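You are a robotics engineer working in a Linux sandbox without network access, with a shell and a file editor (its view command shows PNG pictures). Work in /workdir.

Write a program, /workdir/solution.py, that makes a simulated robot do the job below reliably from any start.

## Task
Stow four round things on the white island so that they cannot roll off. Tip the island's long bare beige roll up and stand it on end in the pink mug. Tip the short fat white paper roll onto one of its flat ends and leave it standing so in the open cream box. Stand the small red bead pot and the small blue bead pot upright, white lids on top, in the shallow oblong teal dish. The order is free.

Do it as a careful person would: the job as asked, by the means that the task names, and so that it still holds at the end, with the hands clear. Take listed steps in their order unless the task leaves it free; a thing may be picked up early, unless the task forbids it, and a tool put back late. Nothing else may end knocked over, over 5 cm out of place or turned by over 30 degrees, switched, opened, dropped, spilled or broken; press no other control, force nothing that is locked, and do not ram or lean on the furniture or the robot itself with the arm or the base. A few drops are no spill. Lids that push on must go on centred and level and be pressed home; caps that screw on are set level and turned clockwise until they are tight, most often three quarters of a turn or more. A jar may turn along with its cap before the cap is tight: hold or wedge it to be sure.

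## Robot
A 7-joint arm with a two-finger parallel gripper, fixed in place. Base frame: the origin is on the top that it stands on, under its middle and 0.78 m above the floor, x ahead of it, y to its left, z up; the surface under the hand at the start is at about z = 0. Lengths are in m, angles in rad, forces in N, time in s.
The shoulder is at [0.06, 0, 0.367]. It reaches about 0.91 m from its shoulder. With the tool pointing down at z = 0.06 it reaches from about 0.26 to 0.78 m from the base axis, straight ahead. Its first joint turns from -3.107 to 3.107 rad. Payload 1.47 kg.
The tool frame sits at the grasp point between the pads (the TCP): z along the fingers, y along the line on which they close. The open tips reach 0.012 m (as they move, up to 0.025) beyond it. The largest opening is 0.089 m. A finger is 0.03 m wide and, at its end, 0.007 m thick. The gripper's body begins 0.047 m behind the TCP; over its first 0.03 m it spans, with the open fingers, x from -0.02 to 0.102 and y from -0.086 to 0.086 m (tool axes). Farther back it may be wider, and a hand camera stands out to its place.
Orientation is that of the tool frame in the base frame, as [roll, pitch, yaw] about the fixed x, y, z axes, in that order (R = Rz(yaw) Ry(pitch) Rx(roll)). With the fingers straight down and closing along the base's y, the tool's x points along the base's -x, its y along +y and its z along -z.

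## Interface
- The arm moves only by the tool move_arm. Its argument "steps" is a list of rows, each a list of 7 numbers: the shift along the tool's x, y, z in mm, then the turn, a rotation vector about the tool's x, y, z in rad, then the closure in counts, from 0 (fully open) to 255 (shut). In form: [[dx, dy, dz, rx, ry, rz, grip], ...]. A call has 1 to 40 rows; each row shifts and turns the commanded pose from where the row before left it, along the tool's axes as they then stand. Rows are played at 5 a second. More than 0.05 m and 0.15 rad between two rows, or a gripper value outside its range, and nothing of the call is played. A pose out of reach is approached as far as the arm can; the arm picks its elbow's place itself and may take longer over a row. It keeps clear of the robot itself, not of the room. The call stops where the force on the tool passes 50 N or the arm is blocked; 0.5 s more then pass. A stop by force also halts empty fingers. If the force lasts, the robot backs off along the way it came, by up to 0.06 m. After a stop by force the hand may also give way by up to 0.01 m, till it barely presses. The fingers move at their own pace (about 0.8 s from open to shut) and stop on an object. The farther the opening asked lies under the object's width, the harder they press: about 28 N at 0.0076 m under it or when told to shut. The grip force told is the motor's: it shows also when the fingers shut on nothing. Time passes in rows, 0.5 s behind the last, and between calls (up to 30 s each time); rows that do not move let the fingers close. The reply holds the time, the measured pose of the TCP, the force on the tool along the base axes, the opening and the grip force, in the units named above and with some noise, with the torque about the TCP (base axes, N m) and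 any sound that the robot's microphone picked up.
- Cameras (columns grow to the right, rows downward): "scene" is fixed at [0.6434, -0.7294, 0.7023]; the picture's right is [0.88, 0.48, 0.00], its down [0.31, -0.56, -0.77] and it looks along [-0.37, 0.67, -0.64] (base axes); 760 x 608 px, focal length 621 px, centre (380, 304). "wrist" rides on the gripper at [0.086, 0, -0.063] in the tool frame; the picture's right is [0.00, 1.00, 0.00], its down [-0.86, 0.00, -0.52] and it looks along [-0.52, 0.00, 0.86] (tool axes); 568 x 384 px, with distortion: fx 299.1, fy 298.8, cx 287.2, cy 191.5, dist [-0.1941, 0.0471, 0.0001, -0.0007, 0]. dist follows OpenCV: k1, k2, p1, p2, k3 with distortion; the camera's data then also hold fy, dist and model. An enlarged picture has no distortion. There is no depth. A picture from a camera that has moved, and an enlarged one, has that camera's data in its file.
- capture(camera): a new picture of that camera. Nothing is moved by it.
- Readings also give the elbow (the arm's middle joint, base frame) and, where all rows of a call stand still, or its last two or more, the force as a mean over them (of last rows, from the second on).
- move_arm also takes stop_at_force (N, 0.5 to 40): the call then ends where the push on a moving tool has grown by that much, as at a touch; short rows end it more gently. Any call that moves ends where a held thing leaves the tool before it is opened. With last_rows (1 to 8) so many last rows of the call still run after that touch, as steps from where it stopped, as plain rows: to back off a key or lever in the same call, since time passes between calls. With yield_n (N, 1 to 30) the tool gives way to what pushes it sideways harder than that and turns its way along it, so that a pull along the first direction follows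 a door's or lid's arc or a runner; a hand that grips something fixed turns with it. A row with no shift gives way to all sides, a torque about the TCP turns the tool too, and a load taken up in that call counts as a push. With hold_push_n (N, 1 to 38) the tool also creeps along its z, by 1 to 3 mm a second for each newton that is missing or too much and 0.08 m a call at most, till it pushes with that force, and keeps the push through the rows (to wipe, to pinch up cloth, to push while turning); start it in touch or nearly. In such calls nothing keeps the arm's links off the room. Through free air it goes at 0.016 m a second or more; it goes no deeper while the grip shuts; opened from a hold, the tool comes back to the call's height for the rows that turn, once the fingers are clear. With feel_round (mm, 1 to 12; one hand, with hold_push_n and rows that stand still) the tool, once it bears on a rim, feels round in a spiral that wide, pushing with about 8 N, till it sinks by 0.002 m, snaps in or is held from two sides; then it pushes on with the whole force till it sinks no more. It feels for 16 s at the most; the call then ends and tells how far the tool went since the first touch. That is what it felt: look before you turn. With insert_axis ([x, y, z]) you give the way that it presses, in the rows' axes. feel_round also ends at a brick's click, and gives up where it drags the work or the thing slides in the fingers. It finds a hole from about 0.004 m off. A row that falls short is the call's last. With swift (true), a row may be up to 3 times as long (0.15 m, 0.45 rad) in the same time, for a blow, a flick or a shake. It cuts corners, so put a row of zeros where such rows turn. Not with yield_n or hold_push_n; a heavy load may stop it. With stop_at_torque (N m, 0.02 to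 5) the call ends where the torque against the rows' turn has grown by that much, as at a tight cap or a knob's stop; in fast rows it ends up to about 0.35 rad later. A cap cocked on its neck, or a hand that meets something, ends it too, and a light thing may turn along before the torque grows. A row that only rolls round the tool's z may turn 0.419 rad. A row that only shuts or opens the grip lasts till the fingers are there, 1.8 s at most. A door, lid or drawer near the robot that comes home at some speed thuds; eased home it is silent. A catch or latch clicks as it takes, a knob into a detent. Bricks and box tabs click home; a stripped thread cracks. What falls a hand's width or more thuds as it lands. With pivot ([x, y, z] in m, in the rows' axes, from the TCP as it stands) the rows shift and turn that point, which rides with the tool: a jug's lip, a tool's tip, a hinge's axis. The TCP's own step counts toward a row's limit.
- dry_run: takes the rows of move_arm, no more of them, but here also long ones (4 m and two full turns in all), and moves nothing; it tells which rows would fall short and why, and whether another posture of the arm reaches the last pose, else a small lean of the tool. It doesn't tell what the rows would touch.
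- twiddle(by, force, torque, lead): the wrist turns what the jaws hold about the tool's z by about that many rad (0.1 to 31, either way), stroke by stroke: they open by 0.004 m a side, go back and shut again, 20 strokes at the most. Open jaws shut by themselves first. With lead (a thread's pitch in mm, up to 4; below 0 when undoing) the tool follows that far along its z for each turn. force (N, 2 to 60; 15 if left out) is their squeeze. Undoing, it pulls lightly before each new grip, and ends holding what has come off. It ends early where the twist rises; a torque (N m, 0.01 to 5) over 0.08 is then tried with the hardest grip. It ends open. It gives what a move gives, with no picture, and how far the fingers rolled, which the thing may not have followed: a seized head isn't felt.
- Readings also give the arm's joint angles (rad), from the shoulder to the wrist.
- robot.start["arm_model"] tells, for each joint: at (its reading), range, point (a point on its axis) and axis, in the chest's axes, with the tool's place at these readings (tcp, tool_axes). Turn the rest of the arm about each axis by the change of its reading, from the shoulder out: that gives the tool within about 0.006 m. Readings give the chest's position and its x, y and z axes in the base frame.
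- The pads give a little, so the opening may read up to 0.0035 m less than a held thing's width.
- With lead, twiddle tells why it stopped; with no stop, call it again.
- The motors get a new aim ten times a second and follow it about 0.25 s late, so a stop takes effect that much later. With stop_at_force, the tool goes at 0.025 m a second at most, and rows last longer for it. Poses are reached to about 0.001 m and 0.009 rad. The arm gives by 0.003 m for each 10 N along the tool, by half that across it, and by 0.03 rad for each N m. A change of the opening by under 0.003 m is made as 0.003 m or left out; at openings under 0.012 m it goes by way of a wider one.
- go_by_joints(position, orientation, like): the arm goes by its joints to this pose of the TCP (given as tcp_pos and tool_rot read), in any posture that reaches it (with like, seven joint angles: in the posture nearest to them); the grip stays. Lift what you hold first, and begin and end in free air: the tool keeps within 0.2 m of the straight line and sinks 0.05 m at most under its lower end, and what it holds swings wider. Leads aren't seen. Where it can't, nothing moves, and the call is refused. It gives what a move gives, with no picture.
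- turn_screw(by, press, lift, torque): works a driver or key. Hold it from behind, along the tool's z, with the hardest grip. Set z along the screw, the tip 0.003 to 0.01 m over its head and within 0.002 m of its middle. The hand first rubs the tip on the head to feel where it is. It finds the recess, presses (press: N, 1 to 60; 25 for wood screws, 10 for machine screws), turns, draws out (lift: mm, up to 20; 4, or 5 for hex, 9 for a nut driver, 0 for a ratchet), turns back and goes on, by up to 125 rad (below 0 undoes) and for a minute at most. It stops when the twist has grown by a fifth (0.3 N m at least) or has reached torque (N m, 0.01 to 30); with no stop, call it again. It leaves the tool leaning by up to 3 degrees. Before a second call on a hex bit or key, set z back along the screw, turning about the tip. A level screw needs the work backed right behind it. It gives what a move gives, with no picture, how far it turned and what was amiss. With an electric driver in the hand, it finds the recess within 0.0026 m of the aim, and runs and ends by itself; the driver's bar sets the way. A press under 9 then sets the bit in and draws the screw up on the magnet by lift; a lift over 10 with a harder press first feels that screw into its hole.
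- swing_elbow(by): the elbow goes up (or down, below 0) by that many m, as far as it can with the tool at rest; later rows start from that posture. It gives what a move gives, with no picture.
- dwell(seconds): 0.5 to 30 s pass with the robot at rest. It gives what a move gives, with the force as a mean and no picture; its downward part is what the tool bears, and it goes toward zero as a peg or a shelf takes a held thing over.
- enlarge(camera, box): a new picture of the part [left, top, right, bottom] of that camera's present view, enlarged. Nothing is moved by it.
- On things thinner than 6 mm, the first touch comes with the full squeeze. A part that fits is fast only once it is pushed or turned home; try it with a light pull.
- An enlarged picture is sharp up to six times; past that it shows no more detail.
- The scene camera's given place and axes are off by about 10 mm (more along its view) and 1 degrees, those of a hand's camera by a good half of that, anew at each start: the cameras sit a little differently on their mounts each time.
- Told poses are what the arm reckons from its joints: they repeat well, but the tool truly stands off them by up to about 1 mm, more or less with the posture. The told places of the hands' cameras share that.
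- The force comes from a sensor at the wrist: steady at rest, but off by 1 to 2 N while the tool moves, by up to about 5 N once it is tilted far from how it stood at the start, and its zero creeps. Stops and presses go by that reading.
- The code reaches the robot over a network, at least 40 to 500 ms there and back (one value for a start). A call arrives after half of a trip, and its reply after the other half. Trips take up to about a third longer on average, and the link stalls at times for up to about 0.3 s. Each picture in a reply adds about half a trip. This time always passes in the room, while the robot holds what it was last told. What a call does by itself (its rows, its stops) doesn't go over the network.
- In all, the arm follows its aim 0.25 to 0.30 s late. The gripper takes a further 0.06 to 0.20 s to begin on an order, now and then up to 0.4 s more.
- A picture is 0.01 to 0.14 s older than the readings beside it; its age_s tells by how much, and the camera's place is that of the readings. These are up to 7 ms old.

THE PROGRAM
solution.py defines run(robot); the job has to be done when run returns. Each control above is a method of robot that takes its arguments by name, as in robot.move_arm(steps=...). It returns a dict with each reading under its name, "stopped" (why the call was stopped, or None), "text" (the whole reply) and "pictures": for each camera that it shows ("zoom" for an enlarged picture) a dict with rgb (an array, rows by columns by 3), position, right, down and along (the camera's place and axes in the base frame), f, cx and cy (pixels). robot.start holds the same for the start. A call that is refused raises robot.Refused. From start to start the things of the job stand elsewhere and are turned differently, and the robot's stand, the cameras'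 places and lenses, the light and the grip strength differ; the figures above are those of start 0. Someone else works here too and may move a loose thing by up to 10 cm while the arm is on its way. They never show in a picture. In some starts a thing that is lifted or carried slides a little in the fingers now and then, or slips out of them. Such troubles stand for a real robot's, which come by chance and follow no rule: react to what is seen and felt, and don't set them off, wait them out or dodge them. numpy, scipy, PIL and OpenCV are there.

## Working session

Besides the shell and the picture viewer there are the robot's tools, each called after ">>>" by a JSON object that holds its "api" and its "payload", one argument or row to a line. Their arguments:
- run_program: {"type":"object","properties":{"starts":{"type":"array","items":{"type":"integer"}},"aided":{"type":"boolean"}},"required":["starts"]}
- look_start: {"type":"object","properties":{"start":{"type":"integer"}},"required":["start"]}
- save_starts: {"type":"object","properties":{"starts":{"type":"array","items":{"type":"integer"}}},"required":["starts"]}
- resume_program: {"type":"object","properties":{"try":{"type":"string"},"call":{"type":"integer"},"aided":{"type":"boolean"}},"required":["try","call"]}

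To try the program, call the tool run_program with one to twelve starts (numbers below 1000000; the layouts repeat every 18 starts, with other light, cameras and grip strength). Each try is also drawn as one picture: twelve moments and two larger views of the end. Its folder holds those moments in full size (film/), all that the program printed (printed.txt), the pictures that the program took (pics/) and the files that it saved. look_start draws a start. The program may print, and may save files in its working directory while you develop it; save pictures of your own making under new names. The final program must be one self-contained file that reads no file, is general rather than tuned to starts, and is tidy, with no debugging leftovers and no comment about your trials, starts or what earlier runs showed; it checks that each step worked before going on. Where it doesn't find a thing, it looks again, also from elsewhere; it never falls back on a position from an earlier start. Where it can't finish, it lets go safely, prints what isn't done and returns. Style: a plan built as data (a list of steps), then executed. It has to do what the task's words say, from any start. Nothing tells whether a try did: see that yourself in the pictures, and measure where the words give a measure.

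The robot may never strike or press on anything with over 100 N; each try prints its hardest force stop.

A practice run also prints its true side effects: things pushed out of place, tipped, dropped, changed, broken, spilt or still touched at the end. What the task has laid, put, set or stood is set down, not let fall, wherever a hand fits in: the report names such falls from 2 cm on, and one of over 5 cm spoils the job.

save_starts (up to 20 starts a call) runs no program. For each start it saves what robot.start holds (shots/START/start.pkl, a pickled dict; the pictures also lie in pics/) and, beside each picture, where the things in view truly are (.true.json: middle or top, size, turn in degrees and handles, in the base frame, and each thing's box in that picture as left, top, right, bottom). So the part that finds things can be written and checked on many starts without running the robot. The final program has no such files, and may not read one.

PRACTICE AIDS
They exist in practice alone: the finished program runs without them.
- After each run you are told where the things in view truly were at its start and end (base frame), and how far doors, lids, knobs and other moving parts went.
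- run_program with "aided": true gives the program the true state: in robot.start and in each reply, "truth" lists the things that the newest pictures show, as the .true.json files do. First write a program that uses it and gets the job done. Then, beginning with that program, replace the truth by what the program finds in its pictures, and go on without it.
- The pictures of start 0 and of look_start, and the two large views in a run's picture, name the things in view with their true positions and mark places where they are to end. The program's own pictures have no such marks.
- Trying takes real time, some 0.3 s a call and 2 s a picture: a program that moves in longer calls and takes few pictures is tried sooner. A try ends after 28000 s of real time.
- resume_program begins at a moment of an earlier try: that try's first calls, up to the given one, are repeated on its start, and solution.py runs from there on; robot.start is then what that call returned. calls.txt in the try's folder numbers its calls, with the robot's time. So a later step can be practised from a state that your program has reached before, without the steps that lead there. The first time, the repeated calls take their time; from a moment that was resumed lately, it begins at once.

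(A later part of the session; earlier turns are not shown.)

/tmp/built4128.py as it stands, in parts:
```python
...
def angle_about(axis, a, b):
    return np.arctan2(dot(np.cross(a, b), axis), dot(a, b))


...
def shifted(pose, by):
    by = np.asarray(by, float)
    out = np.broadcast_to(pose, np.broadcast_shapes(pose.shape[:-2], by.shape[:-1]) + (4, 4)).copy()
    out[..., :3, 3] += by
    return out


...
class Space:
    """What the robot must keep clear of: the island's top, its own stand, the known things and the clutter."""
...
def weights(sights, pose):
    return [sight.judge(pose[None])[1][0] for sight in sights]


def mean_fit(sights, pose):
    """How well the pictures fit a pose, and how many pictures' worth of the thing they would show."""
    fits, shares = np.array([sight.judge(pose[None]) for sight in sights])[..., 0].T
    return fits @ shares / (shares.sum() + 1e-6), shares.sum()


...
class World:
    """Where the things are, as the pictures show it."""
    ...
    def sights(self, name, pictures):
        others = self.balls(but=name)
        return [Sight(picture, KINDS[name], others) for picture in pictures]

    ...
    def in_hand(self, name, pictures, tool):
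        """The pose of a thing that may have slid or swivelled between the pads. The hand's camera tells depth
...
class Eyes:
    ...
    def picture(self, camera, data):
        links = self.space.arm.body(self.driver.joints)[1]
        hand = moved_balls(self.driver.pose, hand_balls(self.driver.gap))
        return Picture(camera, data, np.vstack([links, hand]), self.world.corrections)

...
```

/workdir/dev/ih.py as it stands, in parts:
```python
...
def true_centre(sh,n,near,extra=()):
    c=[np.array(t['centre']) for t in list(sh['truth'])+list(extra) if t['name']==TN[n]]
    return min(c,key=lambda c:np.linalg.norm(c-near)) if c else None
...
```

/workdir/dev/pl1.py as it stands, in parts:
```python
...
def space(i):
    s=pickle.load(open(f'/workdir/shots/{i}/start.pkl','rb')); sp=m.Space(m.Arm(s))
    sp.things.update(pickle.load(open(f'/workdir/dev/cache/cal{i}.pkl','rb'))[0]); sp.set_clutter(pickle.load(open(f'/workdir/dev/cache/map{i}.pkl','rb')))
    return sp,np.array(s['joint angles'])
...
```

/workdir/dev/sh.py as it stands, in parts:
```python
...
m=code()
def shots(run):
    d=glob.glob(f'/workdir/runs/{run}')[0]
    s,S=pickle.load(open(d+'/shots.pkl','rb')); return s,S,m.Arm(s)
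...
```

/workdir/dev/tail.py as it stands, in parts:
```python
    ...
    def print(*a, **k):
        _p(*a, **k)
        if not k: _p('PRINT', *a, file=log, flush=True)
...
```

```bash
cd /workdir && cat src/p3*.py; cat dev/ih.py; cat dev/sl.py; cat dev/tail.py
```

```text
# ---------------------------------------------------------------------------------------------- pictures

# Hue and its leeway in degrees, and the least and the most saturation, once the picture is white-balanced.
COLOURS = {
    "teal": (179, 8, 0.22, 0.75),
    "pink": (-14, 7, 0.17, 0.43),
    "beige": (44, 13, 0.09, 0.27),
    "red": (-2, 8, 0.33, 0.90),
    "blue": (-143, 10, 0.28, 0.75),
    "white": (0, 999, -1, 0.07),
    "grey": (0, 999, -1, 0.20),
}


def blurred(image, sigma):
    return cv2.GaussianBlur(image, (0, 0), sigma)


def disc(radius):
    return cv2.getStructuringElement(cv2.MORPH_ELLIPSE, (2 * radius + 1,) * 2)


def ramp(value, middle, width):
    return np.clip(0.5 + (value - middle) / width, 0, 1)


def white_balance(rgb):
    """The gains that take the colour cast out of a picture."""
    pixels = rgb[::3, ::3].reshape(-1, 3).astype(np.float32)
    pixels = pixels[(pixels.max(axis=1) < 250) & (pixels.min(axis=1) > 60)]
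    tints, cast = np.log(pixels / pixels.mean(axis=1, keepdims=True)), np.zeros(3)
    for leeway in (0.18, 0.08, 0.04, 0.03):
        alike = tints[np.abs(tints - cast).max(axis=1) < leeway]
        cast = np.median(alike, axis=0) if len(alike) > 100 else cast
    return np.exp(-cast).astype(np.float32)


def edge_field(image, floor):
    """Each pixel's edge as a vector at twice the angle of its normal, of length 1 on a clear edge's ridge."""
    smooth = blurred(image, 1.0)
    dx, dy = (cv2.Sobel(smooth, cv2.CV_32F, *way, scale=1 / 8) for way in ((1, 0), (0, 1)))
    xx, yy, xy = dot(dx, dx), dot(dy, dy), dot(dx, dy)
    slope = np.sqrt(xx + yy) + 1e-3
    noise = np.percentile(slope[::3, ::3][smooth[::3, ::3].max(axis=-1) < 245], 25)
    shading = cv2.morphologyEx(blurred(slope, 0.8), cv2.MORPH_OPEN, np.ones((7, 7), np.uint8))
    ridge = np.maximum(slope - shading, 0) ** 2
    clear = ridge / (cv2.dilate(ridge, np.ones((3, 3), np.uint8)) + 4 * noise ** 2 + floor)
    return np.dstack([xx - yy, 2 * xy]) * (clear / slope ** 2)[..., None]


@cache
def skin_balls(shape, spacing):
    """Balls that cover a shape's surface."""
    body = getattr(shape, "body", shape)
    wide = max(body.half_x, body.half_y) + (0.04 if getattr(shape, "handle", None) else 0) + spacing
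    across = np.arange(-wide, wide, spacing)
    points = np.column_stack(grid_of(across, across, np.arange(body.low, min(body.high, 0.9) + spacing, spacing)))
    points = points[np.abs(shape.distance(points) + 0.25 * spacing) < 0.55 * spacing]
    return np.column_stack([points, np.full(len(points), 0.75 * spacing)])


class Picture:
    """One picture with its camera, and with the balls that fill the robot as it stood at the time."""

    def __init__(self, camera, data, robot_balls, corrections):
        self.camera, self.robot_balls, self.corrections = camera, robot_balls, corrections
        self.told = pose_of(data["position"], data["right"], data["along"])
        self.focal = np.array([data["f"], data.get("fy", data["f"])], np.float32)
        self.centre = np.array([data["cx"], data["cy"]], np.float32)
        self.lens = np.array(data.get("dist", np.zeros(5)), np.float32)
        self.raw, self.gains, self.size = data["rgb"], white_balance(data["rgb"]), data["rgb"].shape[:2]

    @property
    def rgb(self):
        return self.raw * self.gains

    @property
    def pose(self):
        return self.told @ self.corrections[self.camera]

    def pixels(self, local):
        """Where points given in the camera's axes show: columns and rows."""
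        depth = np.maximum(local[..., 2], 1e-3)
        x, y = local[..., 0] / depth, local[..., 1] / depth
        r2 = np.minimum(x * x + y * y, 2.4)
        scale = 1 + r2 * (self.lens[0] + r2 * (self.lens[1] + r2 * self.lens[4]))
        return x * scale * self.focal[0] + self.centre[0], y * scale * self.focal[1] + self.centre[1]

    def project(self, points):
        pose = self.pose.astype(points.dtype)
        local = (points - pose[:3, 3]) @ pose[:3, :3]
        return *self.pixels(local), local[..., 2]

    def shows(self, points):
        """Which points lie in the picture, and not behind the robot."""
        u, v, depth = self.project(points)
        return (self.read(self.robot_depths, u, v) > depth) & (depth > 0.03)

    def ground_points(self):
        """Where each pixel's ray meets the level of the island's top."""
        v, u = np.indices(self.size, np.float32)
        camera = np.array([[self.focal[0], 0, self.centre[0]], [0, self.focal[1], self.centre[1]], [0, 0, 1]])
        rays = cv2.undistortPoints(np.dstack([u, v]).reshape(-1, 1, 2), camera, self.lens).reshape(*self.size, 2)
        rays = rays @ self.pose[:3, :2].T + self.pose[:3, 2]
        return self.pose[:3, 3] + rays * self.pose[2, 3] / np.maximum(-rays[..., 2:], 0.01)

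    def bare_top(self):
        """Which pixels look like the island's bare top: grey, light and smooth."""
        value = blurred(self.rgb.mean(axis=-1), 0.8)
        grain = np.abs(value - cv2.medianBlur(np.clip(value, 0, 255).astype(np.uint8), 11))
        return (self.chroma[1] < 20) & (value > 0.35 * np.percentile(value, 80)) & (grain < 0.07 * value + 3)

    def read(self, image, u, v):
        """The values at these pixels of an image of this picture's size or of a halved one; zero outside it."""
        flat = np.zeros((2, u.size // 256 + 1, 256), np.float32)
        flat.reshape(2, -1)[:, :u.size] = u.ravel(), v.ravel()
        values = cv2.remap(image, *(flat / round(self.size[0] / len(image))), cv2.INTER_LINEAR).reshape((-1,) + image.shape[2:])
        return values[:u.size].reshape(u.shape + image.shape[2:])

    def depths(self, balls):
        """A depth image of some balls."""
        u, v, depth = self.project(balls[:, :3])
        radius = balls[:, 3] * self.focal[0] / np.maximum(depth, 0.02)
        shows = (depth > 0.03) & (np.abs(u - self.centre[0]) < 500 + radius) & (np.abs(v - self.centre[1]) < 400 + radius)
        drawn = np.full(self.size, 9, np.float32)
        order = np.flatnonzero(shows)[np.argsort(-depth[shows])]
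        for (x, y, r), z in zip(np.rint([u, v, radius]).astype(int).T[order].tolist(), depth[order].tolist()):
            cv2.circle(drawn, (x, y), r, z, -1)
        return drawn

    @cached_property
    def robot_depths(self):
        stand = [skin_balls(prism, 0.016) + [*at, 0] for prism, at in STAND]
        return self.depths(np.vstack([self.robot_balls + [0, 0, 0, 0.005]] + stand))

    def colour(self, name):
        """How well each pixel fits a colour, from 0 to 1."""
        if name == "dark":
            return self.dark_spots / np.float32(255)
        hue, leeway, least, most = COLOURS[name]
        scale = np.arange(256, dtype=np.float32) / 256
        by_hue = ramp(leeway - np.abs((360 * scale - hue + 180) % 360 - 180), 0, leeway)
        by_saturation = ramp(scale, least, 0.5 * abs(least)) * ramp(most - scale, 0, 0.06)
        return cv2.LUT(self.chroma[0], by_hue) * cv2.LUT(self.chroma[1], by_saturation)

    @property
    def tints(self):
        red, green, blue = cv2.split(self.rgb)
        return np.dstack([red - (green + blue) / 2, 0.866 * (green - blue)])

    @cached_property
    def chroma(self):
        """Each pixel's hue and saturation, in 256ths."""
        a, b = cv2.split(blurred(self.tints, 0.8))
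        saturation = np.hypot(a, b) / (np.maximum.reduce(cv2.split(blurred(self.rgb, 0.8))) + 10)
        return np.rint([np.arctan2(b, a) * 128 / np.pi, np.minimum(256 * saturation, 255)]).astype(int).astype(np.uint8)

    @cached_property
    def dark_spots(self):
        value = blurred(self.rgb.mean(axis=-1), 0.6)
        around = cv2.morphologyEx(value, cv2.MORPH_CLOSE, np.ones((15, 15), np.uint8))
        return np.uint8(255 * ramp(1 - value / (around + 1), 0.16, 0.2))

    @cached_property
    def edges(self):
        return np.float16(edge_field(self.rgb, 0.5))

    @cached_property
    def coloured_edges(self):
        return np.float16(0.4 * np.float32(self.edges) + 0.6 * edge_field(self.tints, 2.0))


# ---------------------------------------------------------------------------------------------- matching shapes

def edges_of(part):
    return "edges" if part.side in ("white", "grey") else "coloured_edges"


class Sight:
    """One picture made ready for matching one kind of thing, with the balls of what may hide that thing."""

    def __init__(self, picture, kind, others):
        self.picture, self.kind = picture, kind
        self.depths = np.minimum(picture.depths(others), picture.robot_depths)
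        maps = {name: picture.colour(name) for name in kind.colours}
        maps |= {edges_of(part): np.float32(getattr(picture, edges_of(part))) for part in kind.parts if part.edged}
        odd = np.maximum(maps[kind.parts[0].side], 0.5 * (1 - picture.colour("grey")))
        maps["surroundings"] = np.where(self.depths < 9, 0.9, 1 - odd)
        self.levels = [maps]

    def blurred_maps(self, sigma):
        """The maps to match with, halved till they are blurred by about so many pixels."""
        level = int(np.clip(round(np.log2(sigma / 0.7 + 1e-3)), 0, 5))
        while len(self.levels) <= level:
            maps, gain = self.levels[-1], min(1.1 + 0.3 * len(self.levels), 2)
            self.levels.append({name: cv2.pyrDown(cv2.dilate(image, disc(1)) if name == "dark" else image)
                                * (gain if "edges" in name else 1) for name, image in maps.items()})
        return self.levels[level]

    def match(self, poses, blur, count):
        """For each pose, the sums of weights and of weighted matches (n, 2, 4) over what would show of the
        thing's edges, its own colour, its other colours and its surroundings; and the share that would show."""
        picture, own = self.picture, self.kind.parts[0].side
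        frames = (np.linalg.inv(picture.pose) @ poses).astype(np.float32)
        eye = -np.einsum("nij,ni->nj", frames[:, :3, :3], frames[:, :3, 3])
        scale = picture.focal[0] / np.maximum(frames[:, 2, 3], 0.05)
        maps = self.blurred_maps(blur * np.median(scale))
        middle = picture.pixels(frames[:, None, :3, 3])
        sums, whole = np.zeros((len(poses), 2, 4)), np.zeros(len(poses))

        def located(points):
            local = carried(frames, points.astype(np.float32))
            u, v = picture.pixels(local)
            return u, v, (picture.read(self.depths, u, v) > local[..., 2] - 0.004) & (local[..., 2] > 0.03)

        def add(slot, weights, values):
            sums[:, 0, slot] += weights.sum(axis=1)
            sums[:, 1, slot] += dot(weights, values)

        def add_edge(u, v, shows, du, dv, spacing, faces, bounds):
            length = np.hypot(du, dv) + 1e-6
            nu, nv, length = dv / length, -du / length, np.minimum(length, 1.2 * spacing * scale[:, None])
            field = picture.read(maps[edges_of(part)], u, v)
            add(0, length * faces * shows, field[..., 0] * (nu * nu - nv * nv) + field[..., 1] * 2 * nu * nv)
            whole[:] += (length * faces).sum(axis=1)
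            out = np.sign(nu * (u - middle[0]) + nv * (v - middle[1])) * (2 + (0.004 + 1.5 * blur) * scale[:, None])
            add(3, length * bounds * shows, picture.read(maps["surroundings"], u + out * nu, v + out * nv))

        def add_face(colour, points, area, normals):
            way = eye[:, None] - points
            u, v, shows = located(points)
            add(1 if colour == own else 2, shows * np.maximum(dot(unit(way), normals) - 0.25, 0) * area * scale[:, None] ** 2,
                picture.read(maps[colour], u, v))

        for part in self.kind.parts:
            shape = part.shape
            ring, normals = shape.outline(count)
            girth, height = norm(ring - np.roll(ring, 1, axis=0)).sum(), shape.high - shape.low
            facing = dot(eye[:, None, :2] - ring, normals) > 0
            levels = int(np.clip(count * height / girth, 2, count / 2))
            heights = shape.low + (np.arange(levels) + 0.5) * height / levels
            for z, sign, colour in ((shape.low, -1, part.bottom), (shape.high, 1, part.top)):
                if colour:
                    inner = np.vstack([(ring[k::2] - ring.mean(axis=0)) * s for k, s in ((0, 0.4), (1, 0.8))])
                    add_face(colour, np.column_stack([inner + ring.mean(axis=0), np.full(count, z)]),
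                             3.5 * shape.half_x * shape.half_y / count, sign * UP)
                if part.edged and (colour or sign < 0):
                    u, v, shows = located(np.column_stack([ring, np.full(count, z)]))
                    du, dv = ((np.roll(c, -1, axis=1) - np.roll(c, 1, axis=1)) / 2 for c in (u, v))
                    open_end = (sign * (eye[:, 2:] - z) > 0) & bool(colour)
                    add_edge(u, v, shows, du, dv, girth / count, facing | open_end, facing != open_end)
            if part.side:
                k, z = grid_of(np.arange(0, count, 2), shape.low + height * np.linspace(0, 1, max(levels // 2, 2) + 2)[1:-1])
                add_face(part.side, np.column_stack([ring[k], z]), girth * height / len(k),
                         np.column_stack([normals[k], 0 * z]))
            if part.edged:
                fine = shape.outline(64)[0]
                way, ahead = fine - eye[:, None, :2], -eye[:, None, :2]
                bearing = np.arctan2(ahead[..., 0] * way[..., 1] - ahead[..., 1] * way[..., 0], dot(ahead, way))
                outside = facing.any(axis=1, keepdims=True)
                for k in (bearing.argmin(axis=1), bearing.argmax(axis=1)):
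                    u, v, shows = located(np.dstack(np.broadcast_arrays(fine[k, :1], fine[k, 1:], heights)))
                    add_edge(u, v, shows, *np.gradient([u, v], axis=2), height / levels, outside, outside)
        return sums, sums[:, 0, 0] / np.maximum(whole, 1e-6)

    def judge(self, poses, blur=0.0, count=24):
        """For each pose, how well the picture fits it (0 to 1) and how much that counts (0 to 1)."""
        sums, share = self.match(poses, blur, count)
        shown, matches = sums[:, 0] + 1e-6, sums[:, 1]
        edges = np.clip(matches[:, 0] / shown[:, 0] + 0.03, 0, 1)
        own, other = matches[:, 1] / shown[:, 1], (matches[:, 2] + 2) / (shown[:, 2] + 2)
        fit, weight = 1.5 * edges, share ** 2 * np.minimum(shown[:, 0] / 150, 1)
        if self.kind.parts[0].side == "white":
            return fit * own * (0.4 + 0.6 * other), weight
        coloured = shown[:, 1] / (shown[:, 1] + 12 + 0.03 * shown[:, 2])
        fit += coloured * (own * (0.4 + 0.9 * edges) - fit)
        return fit * (0.4 + 0.6 * other) * matches[:, 3] / shown[:, 3], weight * (0.3 + 0.7 * coloured)


POOR_FIT, FAIR_FIT = 0.1, 0.25
SEARCH_POSES = 50000


def evidence(sights, poses, blur=0.0, count=24, limits=None):
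    """How much the pictures speak for each pose (above 0) or against it. Each counts by its limit at most."""
    total = np.zeros(len(poses))
    for sight, limit in zip(sights, limits or [1] * len(sights)):
        u, v, depth = sight.picture.project(poses[:, :3, 3])
        near = np.flatnonzero((depth > 0.04) & (np.abs(u - sight.picture.centre[0]) < 0.65 * sight.picture.size[1])
                              & (np.abs(v - sight.picture.centre[1]) < 0.7 * sight.picture.size[0]))
        for some in np.array_split(near, len(near) // 1500 + 1) if len(near) else []:
            fit, weight = sight.judge(poses[some], blur, count)
            total[some] += np.minimum(weight, limit) * (fit - (POOR_FIT if blur else FAIR_FIT))
    return total


def weights(sights, pose):
    return [sight.judge(pose[None])[1][0] for sight in sights]


def mean_fit(sights, pose):
    """How well the pictures fit a pose, and how many pictures' worth of the thing they would show."""
    fits, shares = np.array([sight.judge(pose[None]) for sight in sights])[..., 0].T
    return fits @ shares / (shares.sum() + 1e-6), shares.sum()


def nudged(pose, twists):
    """A pose, shifted by twists[:, :3] and turned about its own origin by twists[:, 3:]."""
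    poses = shifted(pose, twists[:, :3])
    poses[:, :3, :3] = Rotation.from_rotvec(twists[:, 3:]).as_matrix() @ pose[:3, :3]
    return poses


def sliding(kind, by):
    """The twists by which a thing that rests on a level top is uncertain, if its place is so by a length."""
    return np.diag([by, by, 0, 0, 0, by / max(kind.body.half_x, kind.body.high)])[[0, 1, 5]]


def tumbling(kind, by):
    """The same for a thing that may rest any way on anything."""
    return np.diag([by] * 3 + [by / kind.body.high] * 3)


def pivoting(pose, about, axis, angle):
    """The twist that turns a pose by an angle about an axis through a point."""
    return np.concatenate([np.cross(angle * axis, pose[:3, 3] - about), angle * axis])


def refined(sights, pose, freedom, seed=0):
    """The pose that fits best within a few times the twists that are the rows of freedom, and its evidence."""
    rng, size = np.random.default_rng(seed), norm(freedom[:, :3]).max()
    middle, spread = np.zeros(len(freedom)), np.eye(len(freedom))
    limits = weights(sights, pose)
    for k in range(7):
        tries = rng.multivariate_normal(middle, spread, 16 * len(freedom))
        tries[0] = middle
        blur = 0.6 * size * 0.5 ** k
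        scores = evidence(sights, nudged(pose, tries @ freedom), blur, limits=limits) - 0.004 * dot(tries, tries)
        best = tries[np.argsort(-scores)[:len(tries) // 6]]
        middle = np.average(best, axis=0, weights=np.arange(len(best), 0, -1))
        spread = 0.7 * np.cov(best.T) + 0.25 * spread
    poses = nudged(pose, middle[None] @ freedom)
    if sights[0].kind.handle:
        poses = nudged(poses[0], np.outer(np.linspace(0, 2 * np.pi, 60, endpoint=False), [0, 0, 0, *UP]))
    scores = evidence(sights, poses)
    return poses[np.argmax(scores)], scores.max()


def resting_poses(kind, way, step):
    """A thing's poses at the origin of a level top, standing, lying or upside down, step apart at its rim."""
    body = kind.body
    if way == "lying":
        period, radius = (2 if kind.has_lid else 1) * np.pi, body.high
    else:
        period, radius = (0 if kind.handle else kind.period), body.half_x
    headings = turned(EAST, UP, np.linspace(0, period, int(period * radius / step) + 1, endpoint=False))
    if way == "lying":
        return pose_of(body.corner * UP, UP, headings)
    return pose_of(body.high * UP, headings, UP if way == "standing" else -UP)


def search(sights, places, ways, most=6):
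    """The poses, best first and with their evidence, at which a thing may rest near some of these places."""
    kind, found = sights[0].kind, []
    step, body = kind.search_step, kind.parts[0]
    for way in ways:
        rests = resting_poses(kind, way, step)
        likely, times = np.zeros(len(places)), np.full(len(places), 0.5)
        for sight in sights:
            u, v, depth = sight.picture.project(places + rests[0, :3, 3])
            scale = sight.picture.focal[0] / np.median(np.abs(depth))
            shows = (sight.picture.read(sight.depths, u, v) > depth) & (depth > 0)
            colour = sight.picture.read(sight.blurred_maps(0.008 * scale)[body.side], u, v)
            edges = sight.picture.read(blurred(norm(sight.blurred_maps(1.4)[edges_of(body)]), 0.015 * scale), u, v)
            likely, times = likely + shows * colour * np.minimum(edges / 0.1, 1), times + shows
        likely /= times
        chosen = [k for k in np.argsort(-likely)[:SEARCH_POSES // len(rests)] if likely[k] > 0.03]
        poses = shifted(rests, places[chosen, None]).reshape(-1, 4, 4)
        scores = evidence(sights, poses, 0.4 * step, 12)
        for _ in range(most if len(poses) else 0):
            best = poses[np.argmax(scores)]
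            if found and scores.max() < 0.2 * max(score for _, score in found):
                break
            scores[norm(poses[:, :3, 3] - best[:3, 3]) < 0.04] = -np.inf
            found.append(refined(sights, best, sliding(kind, 0.6 * step)))
    return sorted(found, key=lambda item: -item[1])
import sys; sys.path.insert(0,'/workdir/dev')
from sh import *
TN={'red pot':'sealed bead pot','blue pot':'sealed bead pot','paper roll':'till roll','long roll':'bracelet roll'}
def true_centre(sh,n,near,extra=()):
    c=[np.array(t['centre']) for t in list(sh['truth'])+list(extra) if t['name']==TN[n]]
    return min(c,key=lambda c:np.linalg.norm(c-near)) if c else None
if __name__=='__main__':
  only=sys.argv[1]
  for run in sys.argv[2:]:
    s,S,arm=shots(run); hold=None; count=0
    for k,sh in enumerate(S):
        if sh['camera']!='wrist': continue
        if not sh['held']: hold=None; count=0; continue
        if 'rests' in sh['where'] or S[k-1]['camera']!='scene': continue
        n=sh['held']
        if only not in n: continue
        if hold is None: hold=np.linalg.inv(sh['pose'])@sh['things'][n]
        count+=1
        if count>2: continue
        P=[picture(arm,S[k-1]),picture(arm,sh)]; w=m.World(m.Space(arm)); w.things.update(sh['things']); tool=sh['pose']; w.space.held=n
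        nom=tool@hold; c=true_centre(sh,n,nom[:3,3],S[k-1]['truth'])
        if c is None: continue
        ax=nom[:3,2]; cr=np.cross(tool[:3,1],ax)
        def err(p):
            d=(p[:3,3]-c)*1000; return f"{d@ax:4.0f}{d@cr:4.0f}{np.degrees(m.angle_about(tool[:3,1],nom[:3,2],p[:3,2])):4.0f}"
        line=f"{run[4:]:7s}{k:3d} {n[:4]} {err(nom)} w{np.round(m.weights(w.sights(n,P),nom),1)}"
        big=0.06 if n=='long roll' else 0.012
        for da,dz,a in((0,0,0),(big,0,0),(-big,0,0),(0,0,0.2),(-0.01,0.005,-0.3)):
            w.things[n]=m.nudged(nom,(m.pivoting(nom,tool[:3,3],tool[:3,1],a)+np.pad(da*ax+dz*tool[:3,2],(0,3)))[None])[0]
            p=w.in_hand(n,P,tool); line+=f"|{err(p)} f{m.mean_fit(w.sights(n,P),p)[0]:.2f}"
        print(line.replace('f0.','.').replace('0.','.'),flush=True)
from ih import *
import glob,collections
E=collections.defaultdict(list)
for d in sorted(sum([glob.glob(f'/workdir/runs/{r}_*/shots.pkl') for r in sys.argv[1:]],[])):
    run=d.split('/')[-2]; s,S,arm=shots(run); first=None; line=''
    for k,sh in enumerate(S):
        if sh['camera']!='wrist': continue
        if not sh['held']: first=None; continue
        n=sh['held']; tool=sh['pose']; T=sh['things'][n]; c=true_centre(sh,n,T[:3,3],S[k-1]['truth'] or [])
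        if c is None: continue
        loc=(c-tool[:3,3])@tool[:3,:3]; hold=np.linalg.inv(tool)@T; ax=hold[:3,2]; cr=np.cross([0,1,0],ax)
        f=lambda v:np.array([v@ax,v@cr,v[1]])*1000
        if first is None and np.linalg.norm(hold[:3,3]-loc)>0.006: line+=f" [{n} pic{k} NOM {f(hold[:3,3]-loc).round()}]"
        if first is None: first=loc; nom=hold; E[n[-4:]+n[:4]*('roll' in n),'nom'].append(f(hold[:3,3]-loc)); continue
        if np.linalg.norm(loc-first)>0.003: line+=f" [{n} pic{k} slid {f(loc-first).round().astype(int)} est {f(hold[:3,3]-nom[:3,3]).round().astype(int)} {'R' if 'rests' in sh['where'] else ''}]"
        elif 'rests' in sh['where']:
            E[n[-4:]+n[:4]*('roll' in n),'est'].append(np.append(f(hold[:3,3]-loc),np.degrees(m.angle_about(m.NORTH,nom[:3,2],ax))))
    if line: print(run,line)
for k,v in sorted(E.items()): v=np.abs(v); print(k,len(v),'med',np.median(v,0).round(1),'90%',np.percentile(v,90,0).round(1),'max',v.max(0).round(1))
import pickle as _pk, time as _time, traceback as _tb, sys as _sys, resource as _res
_run = run
def run(robot):
    global print
    log = open('log.txt', 'w'); shots = []; J = []; t0 = _time.process_time()
    def say(*a): print(f"{J[0].driver.reading['clock'] if J else 0:6.1f} cpu{_time.process_time()-t0:5.0f}", *a, file=log, flush=True)
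    def r3(v): return np.round(np.asarray(v, float), 3).tolist()
    class R:
        start = robot.start; Refused = robot.Refused
        def __getattr__(self, name):
            f = getattr(robot, name)
            def call(**k):
                try: r = f(**k)
                except robot.Refused as e: say('   REFUSED', name, e); raise
                if name == 'capture':
                    if len(shots) > 170: raise KeyError('too many pictures')
                    j = J[0]; fr = _sys._getframe(); st = []
                    while fr: st.append(fr.f_code.co_name); fr = fr.f_back
                    st = [s for s in st if s in ('survey','remap','hunt','take','leave','rests','withdraw','inspect','recover')]
                    shots.append(dict(camera=k['camera'], data=r['pictures'][k['camera']], truth=r.get('truth'), joints=j.driver.joints, pose=j.driver.pose, gap=j.driver.gap,
                                      things=dict(j.things), held=j.space.held, corr=dict(j.world.corrections), where=st, clock=j.driver.reading['clock']))
                    say('   pic', len(shots) - 1, k['camera'], st[1:])
                else:
                    extra = {a: b for a, b in k.items() if a not in ('steps', 'position', 'orientation', 'like')}
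                    say('  ', name, len(k.get('steps', [])), extra, 'tcp', r3(r['tcp_pos']), 'F', r['contact_force'], 'gap', r['finger_gap'], (r['stopped'] or '')[:150].replace('the force on the tool changed by as much as was asked','FORCE').split('; the comm')[0], r.get('sound', ''),
                        '' if name != 'go_by_joints' else f"dq {np.abs(np.array(r['joint angles'])-k['like']).max():.2f}")
                    if 'hear' in r['text'] or 'sound' in r['text']: say('   TEXT', r['text'][-300:].replace('\n', ' | '))
                return r
            return call
    def wrap(cls, name, show):
        f = getattr(cls, name)
        def g(*a, **k):
            before = dict(J[0].things) if J else {}
            try: out = f(*a, **k)
            except Exception as e: say(name, [x for x in a[1:] if isinstance(x, str)], 'RAISED', repr(e)); raise
            s = show(out, before, *a, **k)
            if s: say(name, s)
            return out
        setattr(cls, name, g)
    def dlt(a, b): return f"d{np.round(1000*(b[:3,3]-a[:3,3])).astype(int).tolist()} a{np.degrees(np.arccos(min(1,abs(a[:3,2]@b[:3,2])))):.1f}"
    def P(p): return None if p is None else f"{r3(p[:3,3])} z{np.round(p[:3,2],2).tolist()}"
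    def fit(w, n, pics, p): return 'fit %.2f w%.1f' % mean_fit(w.sights(n, pics), p)
    init = Job.__init__
    def new_init(self, rb): init(self, rb); J.append(self)
    Job.__init__ = new_init
    wrap(World, 'find', lambda o, b, w, n, pics, *a, **k: f"{n} {len(pics)}pics {P(o)} " + (fit(w, n, pics, o) if o is not None else ''))
    wrap(World, 'recheck', lambda o, b, w, n, pics, closely=False: (closely or o is False or w.things[n] is not b[n]) and f"{n} {o} {dlt(b[n], w.things[n])} {fit(w, n, pics, b[n])} -> {fit(w, n, pics, w.things[n])}")
    wrap(World, 'best_near', lambda o, b, w, n, pics, *fr: f"{n} {dlt(b[n], o[0])} {fit(w, n, pics, b[n])} -> {o[1]} {P(o[0])}")
    wrap(World, 'map_clutter', lambda o, b, w, pics, *st: (shots.append(dict(camera='map', heights=w.space.heights.copy(), things=dict(w.things), joints=J[0].driver.joints)), ' '.join(f"{n} {r3(p[:2,3])} {fit(w, n, pics, p)};" for n, p in w.things.items()))[1])
    def V(v): return v and f"cost {v.cost:.1f} tcp {r3(v.tool[:3,3])} z{np.round(v.tool[:3,2],2).tolist()} hold {P(v.hold)}"
    wrap(Job, 'plan', lambda o, b, j, n, i: n + ''.join(f"\n      {a.__name__} {V(d['visit'])}" for a, d in o))
    wrap(Job, 'rests', lambda o, b, j, n, i, v, l: f"{n} {o} dz {1000*(b[n][2,3]-v.thing[2,3]):.1f}")
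    wrap(Job, 'carry_out', lambda o, b, j, thing, into: f"{thing} stowed={j.world.is_stowed(thing, into)}")
    import builtins; _p = builtins.print
    def print(*a, **k):
        _p(*a, **k)
        if not k: _p('PRINT', *a, file=log, flush=True)
    try: _run(R())
    except Exception: say(_tb.format_exc()); print(_tb.format_exc()[-600:])
    finally:
        say('END', {n: P(p) for n, p in J[0].things.items()})
        print('end', round(J[0].driver.reading['clock']), 's, cpu', round(_time.process_time() - t0), 'pics', len(shots), 'MB', _res.getrusage(0).ru_maxrss // 1024)
        _pk.dump((robot.start, shots), open('shots.pkl', 'wb'))
```

```bash
cd /workdir && cat dev/sh.py | head -40; cat build.py; python3 build.py dev; cd dev && python3 sl.py 013 014 015 2>&1 | cut -c1-900
```

```text
import sys,time,glob; sys.path.insert(0,'/workdir/dev')
from data import *
import cv2
m=code()
def shots(run):
    d=glob.glob(f'/workdir/runs/{run}')[0]
    s,S=pickle.load(open(d+'/shots.pkl','rb')); return s,S,m.Arm(s)
def picture(arm,sh,corr=None):
    links=arm.body(sh['joints'])[1]
    return m.Picture(sh['camera'],sh['data'],np.vstack([links,m.moved_balls(sh['pose'],m.hand_balls(sh['gap']))]),corr or sh['corr'])
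def draw(im,p,n,T,M=np.array([[1,0,0],[0,1,0]]),col=(0,255,0)):
    for part in m.KINDS[n].parts:
        r=part.shape.outline(40)[0]
        for zz in(part.shape.low,part.shape.high):
            a,b,d=p.project(m.carried(T,np.column_stack([r,np.full(len(r),zz)])))
            for x,y in (np.column_stack([a,b,np.ones(len(a))])@M.T)[d>0.02]: cv2.circle(im,(int(round(x)),int(round(y))),1,col,-1)
def tile(p,n,T,size=300,others=(),pad=1.3):
    u,v,d=p.project(T[:3,3]); h=min(int(m.KINDS[n].reach*p.focal[0]/max(d,.03)*pad)+4,300)
    im=np.clip(p.rgb,0,255).astype(np.uint8); k=size/2/h
    M=np.array([[k,0,size/2-k*u],[0,k,size/2-k*v]]); t=cv2.warpAffine(im,M,(size,size),flags=cv2.INTER_CUBIC)
    draw(t,p,n,T,M)
    for o in others: draw(t,p,n,o,M,(255,0,255))
    return t
def sheet(tiles,cols,fn='/workdir/pics/w.png'):
    tiles=list(tiles); tiles+=[0*tiles[0]]*(-len(tiles)%cols)
    cv2.imwrite(fn,np.vstack([np.hstack(tiles[k:k+cols]) for k in range(0,len(tiles),cols)])[...,::-1])
import glob,sys
src="\n\n\n".join(open(f).read().strip("\n") for f in sorted(glob.glob('/workdir/src/p*.py')))+"\n"
if len(sys.argv)>1: src+="\n\n"+open('/workdir/dev/tail.py').read()
open('/workdir/solution.py','w').write(src)
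013_start11  [blue pot pic30 slid [-4  0  0] est [-1 -3  0] ] [blue pot pic32 slid [-5 -1  0] est [-2  1  0] ] [blue pot pic34 slid [-4 -1  0] est [-2  1  0] R] [long roll pic62 slid [ 0 -8 -2] est [-1 -2  0] ] [long roll pic64 slid [ 0 -8 -2] est [ -3 -10   0] R]
014_start15  [blue pot pic28 NOM [20.  1. -0.]] [blue pot pic36 slid [-5  1  0] est [0 0 0] ] [blue pot pic38 slid [-5  2 -1] est [0 0 0] ] [blue pot pic40 slid [-5  3 -1] est [0 0 0] R]
014_start8  [long roll pic52 NOM [-60.   0.   1.]]
015_start17  [paper roll pic42 slid [-2 -3  1] est [-2 -3  0] ] [paper roll pic44 slid [-2 -3  1] est [-4 -3  0] R]
015_start20  [red pot pic22 NOM [13. -0. -0.]] [blue pot pic34 NOM [ 8. -0.  0.]] [paper roll pic48 slid [-1  2  2] est [-4 -2  0] ]
015_start26  [long roll pic54 slid [-5  4  1] est [-1 -3  0] ] [long roll pic56 slid [-4  4  1] est [-7 -5  0] R]
(' pot', 'est') 32 med [0.7 1.1 0.4 0.8] 90% [2.5 2.8 0.9 2.3] max [ 4.8 21.   1.5  6.1]
(' pot', 'nom') 34 med [0.3 0.7 0.4] 90% [1.  2.1 0.7] max [20.   2.8  1.1]
('rolllong', 'est') 15 med [2.4 1.1 0.2 0.3] 90% [5.2 4.5 0.7 1.8] max [5.5 6.9 1.  2.7]
('rolllong', 'nom') 17 med [1.6 0.3 0.6] 90% [4.  0.6 1.2] max [60.1  3.4  2.4]
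('rollpape', 'est') 15 med [0.8 1.1 0.5 0.9] 90% [2.3 3.5 0.7 2.9] max [4.1 4.2 1.  9.1]
('rollpape', 'nom') 16 med [1.2 0.4 0.3] 90% [2.3 0.8 0.8] max [2.5 0.9 1.5]
```

```bash
cd /workdir/dev && cat > ih2.py <<'EOF'
from ih import *
import glob
# for each held-picture pair: start from the nominal hold shifted so that the thing has slid by s along its axis / down
only=sys.argv[1]
for d in sorted(sum([glob.glob(f'/workdir/runs/{r}*/shots.pkl') for r in sys.argv[2:]],[])):
    run=d.split('/')[-2]; s,S,arm=shots(run); hold=None
    for k,sh in enumerate(S):
        if sh['camera']!='wrist': continue
        if not sh['held']: hold=None; continue
        n=sh['held']
        if only not in n or S[k-1]['camera']!='scene': continue
        tool=sh['pose']
        if hold is None: hold=np.linalg.inv(tool)@sh['things'][n]
        P=[picture(arm,S[k-1]),picture(arm,sh)]; w=m.World(m.Space(arm)); w.things.update(sh['things']); w.space.held=n
        nom=tool@hold; c=true_centre(sh,n,nom[:3,3],S[k-1]['truth'] or [])
        if c is None: continue
        ax=nom[:3,2]; cr=np.cross(tool[:3,1],ax)
        def err(p):
            d=(p[:3,3]-c)*1000; return f"{d@ax:4.0f}{d@cr:4.0f}{np.degrees(m.angle_about(tool[:3,1],nom[:3,2],p[:3,2])):4.0f}"
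        tr=m.shifted(nom,c-nom[:3,3])
        line=f"{run[:3]}{run[9:]:3s}{k:3d} {n[:4]} ang{np.degrees(np.arctan2(hold[0,2],hold[2,2])):5.0f} {err(nom)} w{np.round(m.weights(w.sights(n,P),tr),2)} f{m.mean_fit(w.sights(n,P),tr)[0]:.2f}"
        for da in(0,0.01,0.02,-0.01):
            w.things[n]=m.shifted(tr,da*ax)
            p=w.in_hand(n,P,tool); line+=f"|{err(p)}"
        print(line.replace('f0.','.').replace('0.','.'),flush=True)
EOF
(python3 ih2.py pot 014_start15 015_start20 > /tmp/a.txt &  python3 ih2.py pot 014_start21 014_start29 015_start16 015_start17 > /tmp/b.txt; wait); cat /tmp/a.txt /tmp/b.txt; nproc; free -g
```

```text
01415  16 red  ang  140    0   2   0 w[.  .3] .41|  -0   0  -0|   4   1  -0|   2   1  -0|  -4   1  -0
01415  18 red  ang  140    0   2   0 w[.  .3] .51|   0  -0   0|   4  -0   1|  16  -0   1| -10  -0   0
01415  20 red  ang  140    0   1   0 w[.  .3] .60|   0  -0   0|   5  -0   1|   3  -0   1|  -3  -0   1
01415  28 blue ang  140   20   1   0 w[.01 .12] .32|   0   0   0|  10  -0   0|  20  -0   0| -10   0   0
01415  30 blue ang  140   20   1   0 w[.  .1] .33|   0   0   0|  10  -0   0|  -0   9 -10| -10   0   0
01415  32 blue ang  140   20   0   0 w[.   .12] .22|   0   0   0|  10   0   0|  20   0   0| -10  -0   0
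01415  34 blue ang  140   20   0   0 w[.   .12] .17|   0   0   0|  10  -0   0|  20   0   0| -10   0   0
01415  36 blue ang  140   25  -0   0 w[.01 .09] .31|   0   0   0|  10  -0   0|  20   0   0| -10   0   0
01415  38 blue ang  140   25  -1   0 w[.01 .09] .49|   0   0   0|  10  -0   0|  20   0   0| -10   0   0
01415  40 blue ang  140   25  -2   0 w[.   .12] .28|   0   0   0|  10   0   0|  20  -0   0| -10  -0   0
01520  22 red  ang -160   13  -0   0 w[.05 .5 ] .63|   0  -0   0|   6  -0   0|   5  -0   0|  -1  -0   0
01520  24 red  ang -160   13  -1   0 w[.25 .5 ] .65|   0  -0   0|   6  -0   0|   5  -1   0|  -2   0   2
01520  26 red  ang -160   13  -1   0 w[.24 .5 ] .61|   0  -0   0|   7  -0   0|   6  -1   0|  -0  -1   0
01520  34 blue ang -170    8  -0   0 w[.13 .42] .63|   0   0   0|   6   0   0|   5   0   0|  -2   0   0
01520  36 blue ang -170    8  -1   0 w[.39 .42] .56|   1  -0   0|   6  -1   1|   6  -1   1|  -1  -1   0
01520  38 blue ang -170    7  -0   0 w[.36 .42] .48|   1  -0   0|   6  -1   1|   6  -1   1|  -0  -1   1
01421  16 red  ang  170    1  -0   0 w[.02 .31] .68|  -0   0  -0|   4  -0  -1|  -4   3   1|  -5   0  -0
01421  18 red  ang  170   -0   1   0 w[.06 .35] .63|  -0   0  -0|   3   0  -1|   2   1  -1|  -4   0  -1
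01421  20 red  ang  170    1   1   0 w[.04 .3 ] .73|  -0   0  -0|   4   0  -1|   4  -1  -1|  -4   0  -1
01421  28 blue ang  160    0   1   0 w[.   .34] .60|  -0   0  -0|   4  -0   0|   3   0  -1|  -4   0  -0
01421  30 blue ang  160   -1   1   0 w[.03 .34] .65|  -0   0  -0|   3   0  -0|   2   1  -0|  -4   0  -0
01421  32 blue ang  160    0   1   0 w[.   .34] .52|  -0   0  -0|   3   0  -0|   2   1  -1|  -4   0  -0
01429  16 red  ang  140    1  -0   0 w[.36 .21] .67|   0  -0  -0|   4  -0  -1|   3  -0  -1|  -3  -0  -1
01429  18 red  ang  140    0  -1   0 w[.49 .21] .61|   0   0  -0|   4   0  -0|   3   1  -0|  -4   1  -1
01429  20 red  ang  140    0  -0   0 w[.45 .21] .60|  -0   0  -0|   5  -0  -1|   4  -0  -1|  -4   1  -1
01429  32 blue ang  140    0   0   0 w[.45 .2 ] .64|   0  -0  -0|   6  -1  -1|   5  -1  -1|  -1  -1  -1
01429  34 blue ang  140   -0   1   0 w[.51 .21] .58|  -0   0  -0|   3   1  -2|   2   2  -3|  -4   1  -2
01429  36 blue ang  140   -0   1   0 w[.48 .21] .50|  -0   1  -1|   2   2  -3|   1   2  -3|  -4   2  -3
01516  16 red  ang  170   -1  -1   0 w[.15 .24] .61|  -0  -0   0|   4  -1  -1|   4  -2  -1|  -3  -1  -1
01516  18 red  ang  170   -1  -0   0 w[.14 .28] .68|   0  -0  -0|   4  -1  -1|   3  -1  -1|  -3  -1  -1
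01516  20 red  ang  170   -0  -0   0 w[.08 .28] .64|   0  -0  -0|   5  -0  -1|   5  -1  -1|  -2  -0  -1
01516  28 blue ang  150   -0  -0   0 w[.01 .16] .62|   0  -0   0|   7  -1  -1|   4  -1  -0| -10   0   0
01516  30 blue ang  150   -1   1   0 w[.14 .16] .45|  -0  -0   0|   3  -1  -0|   2  -1  -0|  -5   0   1
01516  32 blue ang  150    0  -0   0 w[.05 .18] .46|  -0  -0  -0|   7  -0  -0|   0   7 -12| -10   0   0
01517  16 red  ang  160    0  -1   0 w[.22 .3 ] .57|   0   0  -0|   4   0  -1|   1   1  -1|  -8   2  -1
01517  18 red  ang  160    0  -1   0 w[.43 .32] .68|   0   0  -0|   5   0  -1|   3   0  -1|  -3   0  -1
01517  20 red  ang  160    1  -0   0 w[.4  .31] .57|   0   0  -0|   5   0  -1|   4   0  -1|  -3   0  -1
01517  28 blue ang  150   -0  -1   0 w[.31 .16] .62|   0   0   0|   2   0   0|   2  -1  -3|  -7   0   0
01517  30 blue ang  150    1   0   0 w[.3  .17] .56|   0  -0  -0|   6  -1  -2|   5  -1  -2|  -2  -0  -0
01517  32 blue ang  150   -0  -0   0 w[.28 .15] .45|   0   0  -0|   5   1  -0|   5  -1  -3|  -2   1  -1
2
               total        used        free      shared  buff/cache   available
Mem:               3           0           2           0           1           3
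Swap:              0           0           0
```

```bash
cd /workdir && for f in runs/*/log.txt; do if grep -q "slipped out" $f; then echo "== $f"; grep -v "pic \|recheck\|find \|best_near" $f | grep -B7 -m1 "slipped out" | cut -c1-170; fi; done
```

```text
== runs/011_start1/log.txt
  72.7 cpu   36    go_by_joints 0 {} tcp [0.705, 0.327, 0.115] F [-1.3, -0.5, 0.8] gap 0.064   dq 0.01
  74.2 cpu   37    move_arm 1 {} tcp [0.704, 0.327, 0.116] F [-1.6, -0.8, 0.9] gap 0.064   
  76.8 cpu   37    move_arm 19 {'stop_at_force': 5} tcp [0.761, 0.312, 0.047] F [-2.1, -0.4, 1.2] gap 0.064   
  81.5 cpu   37    move_arm 1 {} tcp [0.761, 0.312, 0.046] F [-1.6, -0.3, 0.9] gap 0.0348   
  85.2 cpu   37    move_arm 2 {} tcp [0.76, 0.313, 0.061] F [-1.4, -1.0, -0.4] gap 0.0348   
  86.5 cpu   37    move_arm 2 {} tcp [0.76, 0.312, 0.077] F [-1.4, -0.7, 0.4] gap 0.0348   
  87.9 cpu   37    move_arm 7 {} tcp [0.76, 0.313, 0.126] F [-1.1, -0.2, 1.1] gap 0.018 stopped in row 7: the held thing left the tool  
PRINT red pot: it has slipped out of the fingers
== runs/011_start2/log.txt
 218.5 cpu   55    move_arm 1 {} tcp [-0.007, 0.469, 0.119] F [0.3, 1.0, 0.6] gap 0.0696   
 220.5 cpu   55    move_arm 18 {'stop_at_force': 5} tcp [-0.012, 0.497, 0.035] F [0.5, 1.1, 0.8] gap 0.0696   
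 224.8 cpu   55    move_arm 1 {} tcp [-0.012, 0.497, 0.035] F [0.9, 0.3, 2.7] gap 0.042   
 227.7 cpu   55    move_arm 2 {} tcp [-0.012, 0.498, 0.049] F [0.5, 1.0, 0.0] gap 0.042   
 228.8 cpu   55    move_arm 2 {} tcp [-0.013, 0.497, 0.065] F [0.6, 1.1, -0.4] gap 0.042   
 229.9 cpu   55    move_arm 7 {} tcp [-0.012, 0.499, 0.115] F [0.2, 1.2, 0.1] gap 0.042   
 232.1 cpu   56    go_by_joints 0 {} tcp [-0.074, 0.474, 0.111] F [-2.6, 0.3, 0.8] gap 0.0063 the held thing left the tool  dq 0.98
PRINT long roll: it has slipped out of the fingers
== runs/015_start20/log.txt
 235.5 cpu   58    go_by_joints 0 {} tcp [0.198, 0.415, 0.214] F [-1.0, -0.7, 0.2] gap 0.0692   dq 0.01
 237.1 cpu   58    go_by_joints 0 {} tcp [-0.005, 0.456, 0.124] F [-0.3, 0.1, 0.0] gap 0.0692   dq 0.01
 239.1 cpu   58    move_arm 1 {} tcp [-0.004, 0.454, 0.124] F [-0.6, -0.2, 0.1] gap 0.0692   
 241.2 cpu   58    move_arm 19 {'stop_at_force': 5} tcp [-0.007, 0.47, 0.036] F [-0.5, 0.1, 0.1] gap 0.0692   
 245.7 cpu   59    move_arm 1 {} tcp [-0.007, 0.469, 0.036] F [-0.6, 0.0, -0.1] gap 0.0414   
 248.6 cpu   59    move_arm 2 {} tcp [-0.008, 0.469, 0.05] F [-0.5, 0.2, -0.8] gap 0.0414   
 249.8 cpu   59    move_arm 2 {} tcp [-0.006, 0.472, 0.069] F [-0.4, -1.3, 4.9] gap 0.0 stopped in row 2: the held thing left the tool  
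PRINT long roll: it has slipped out of the fingers
```

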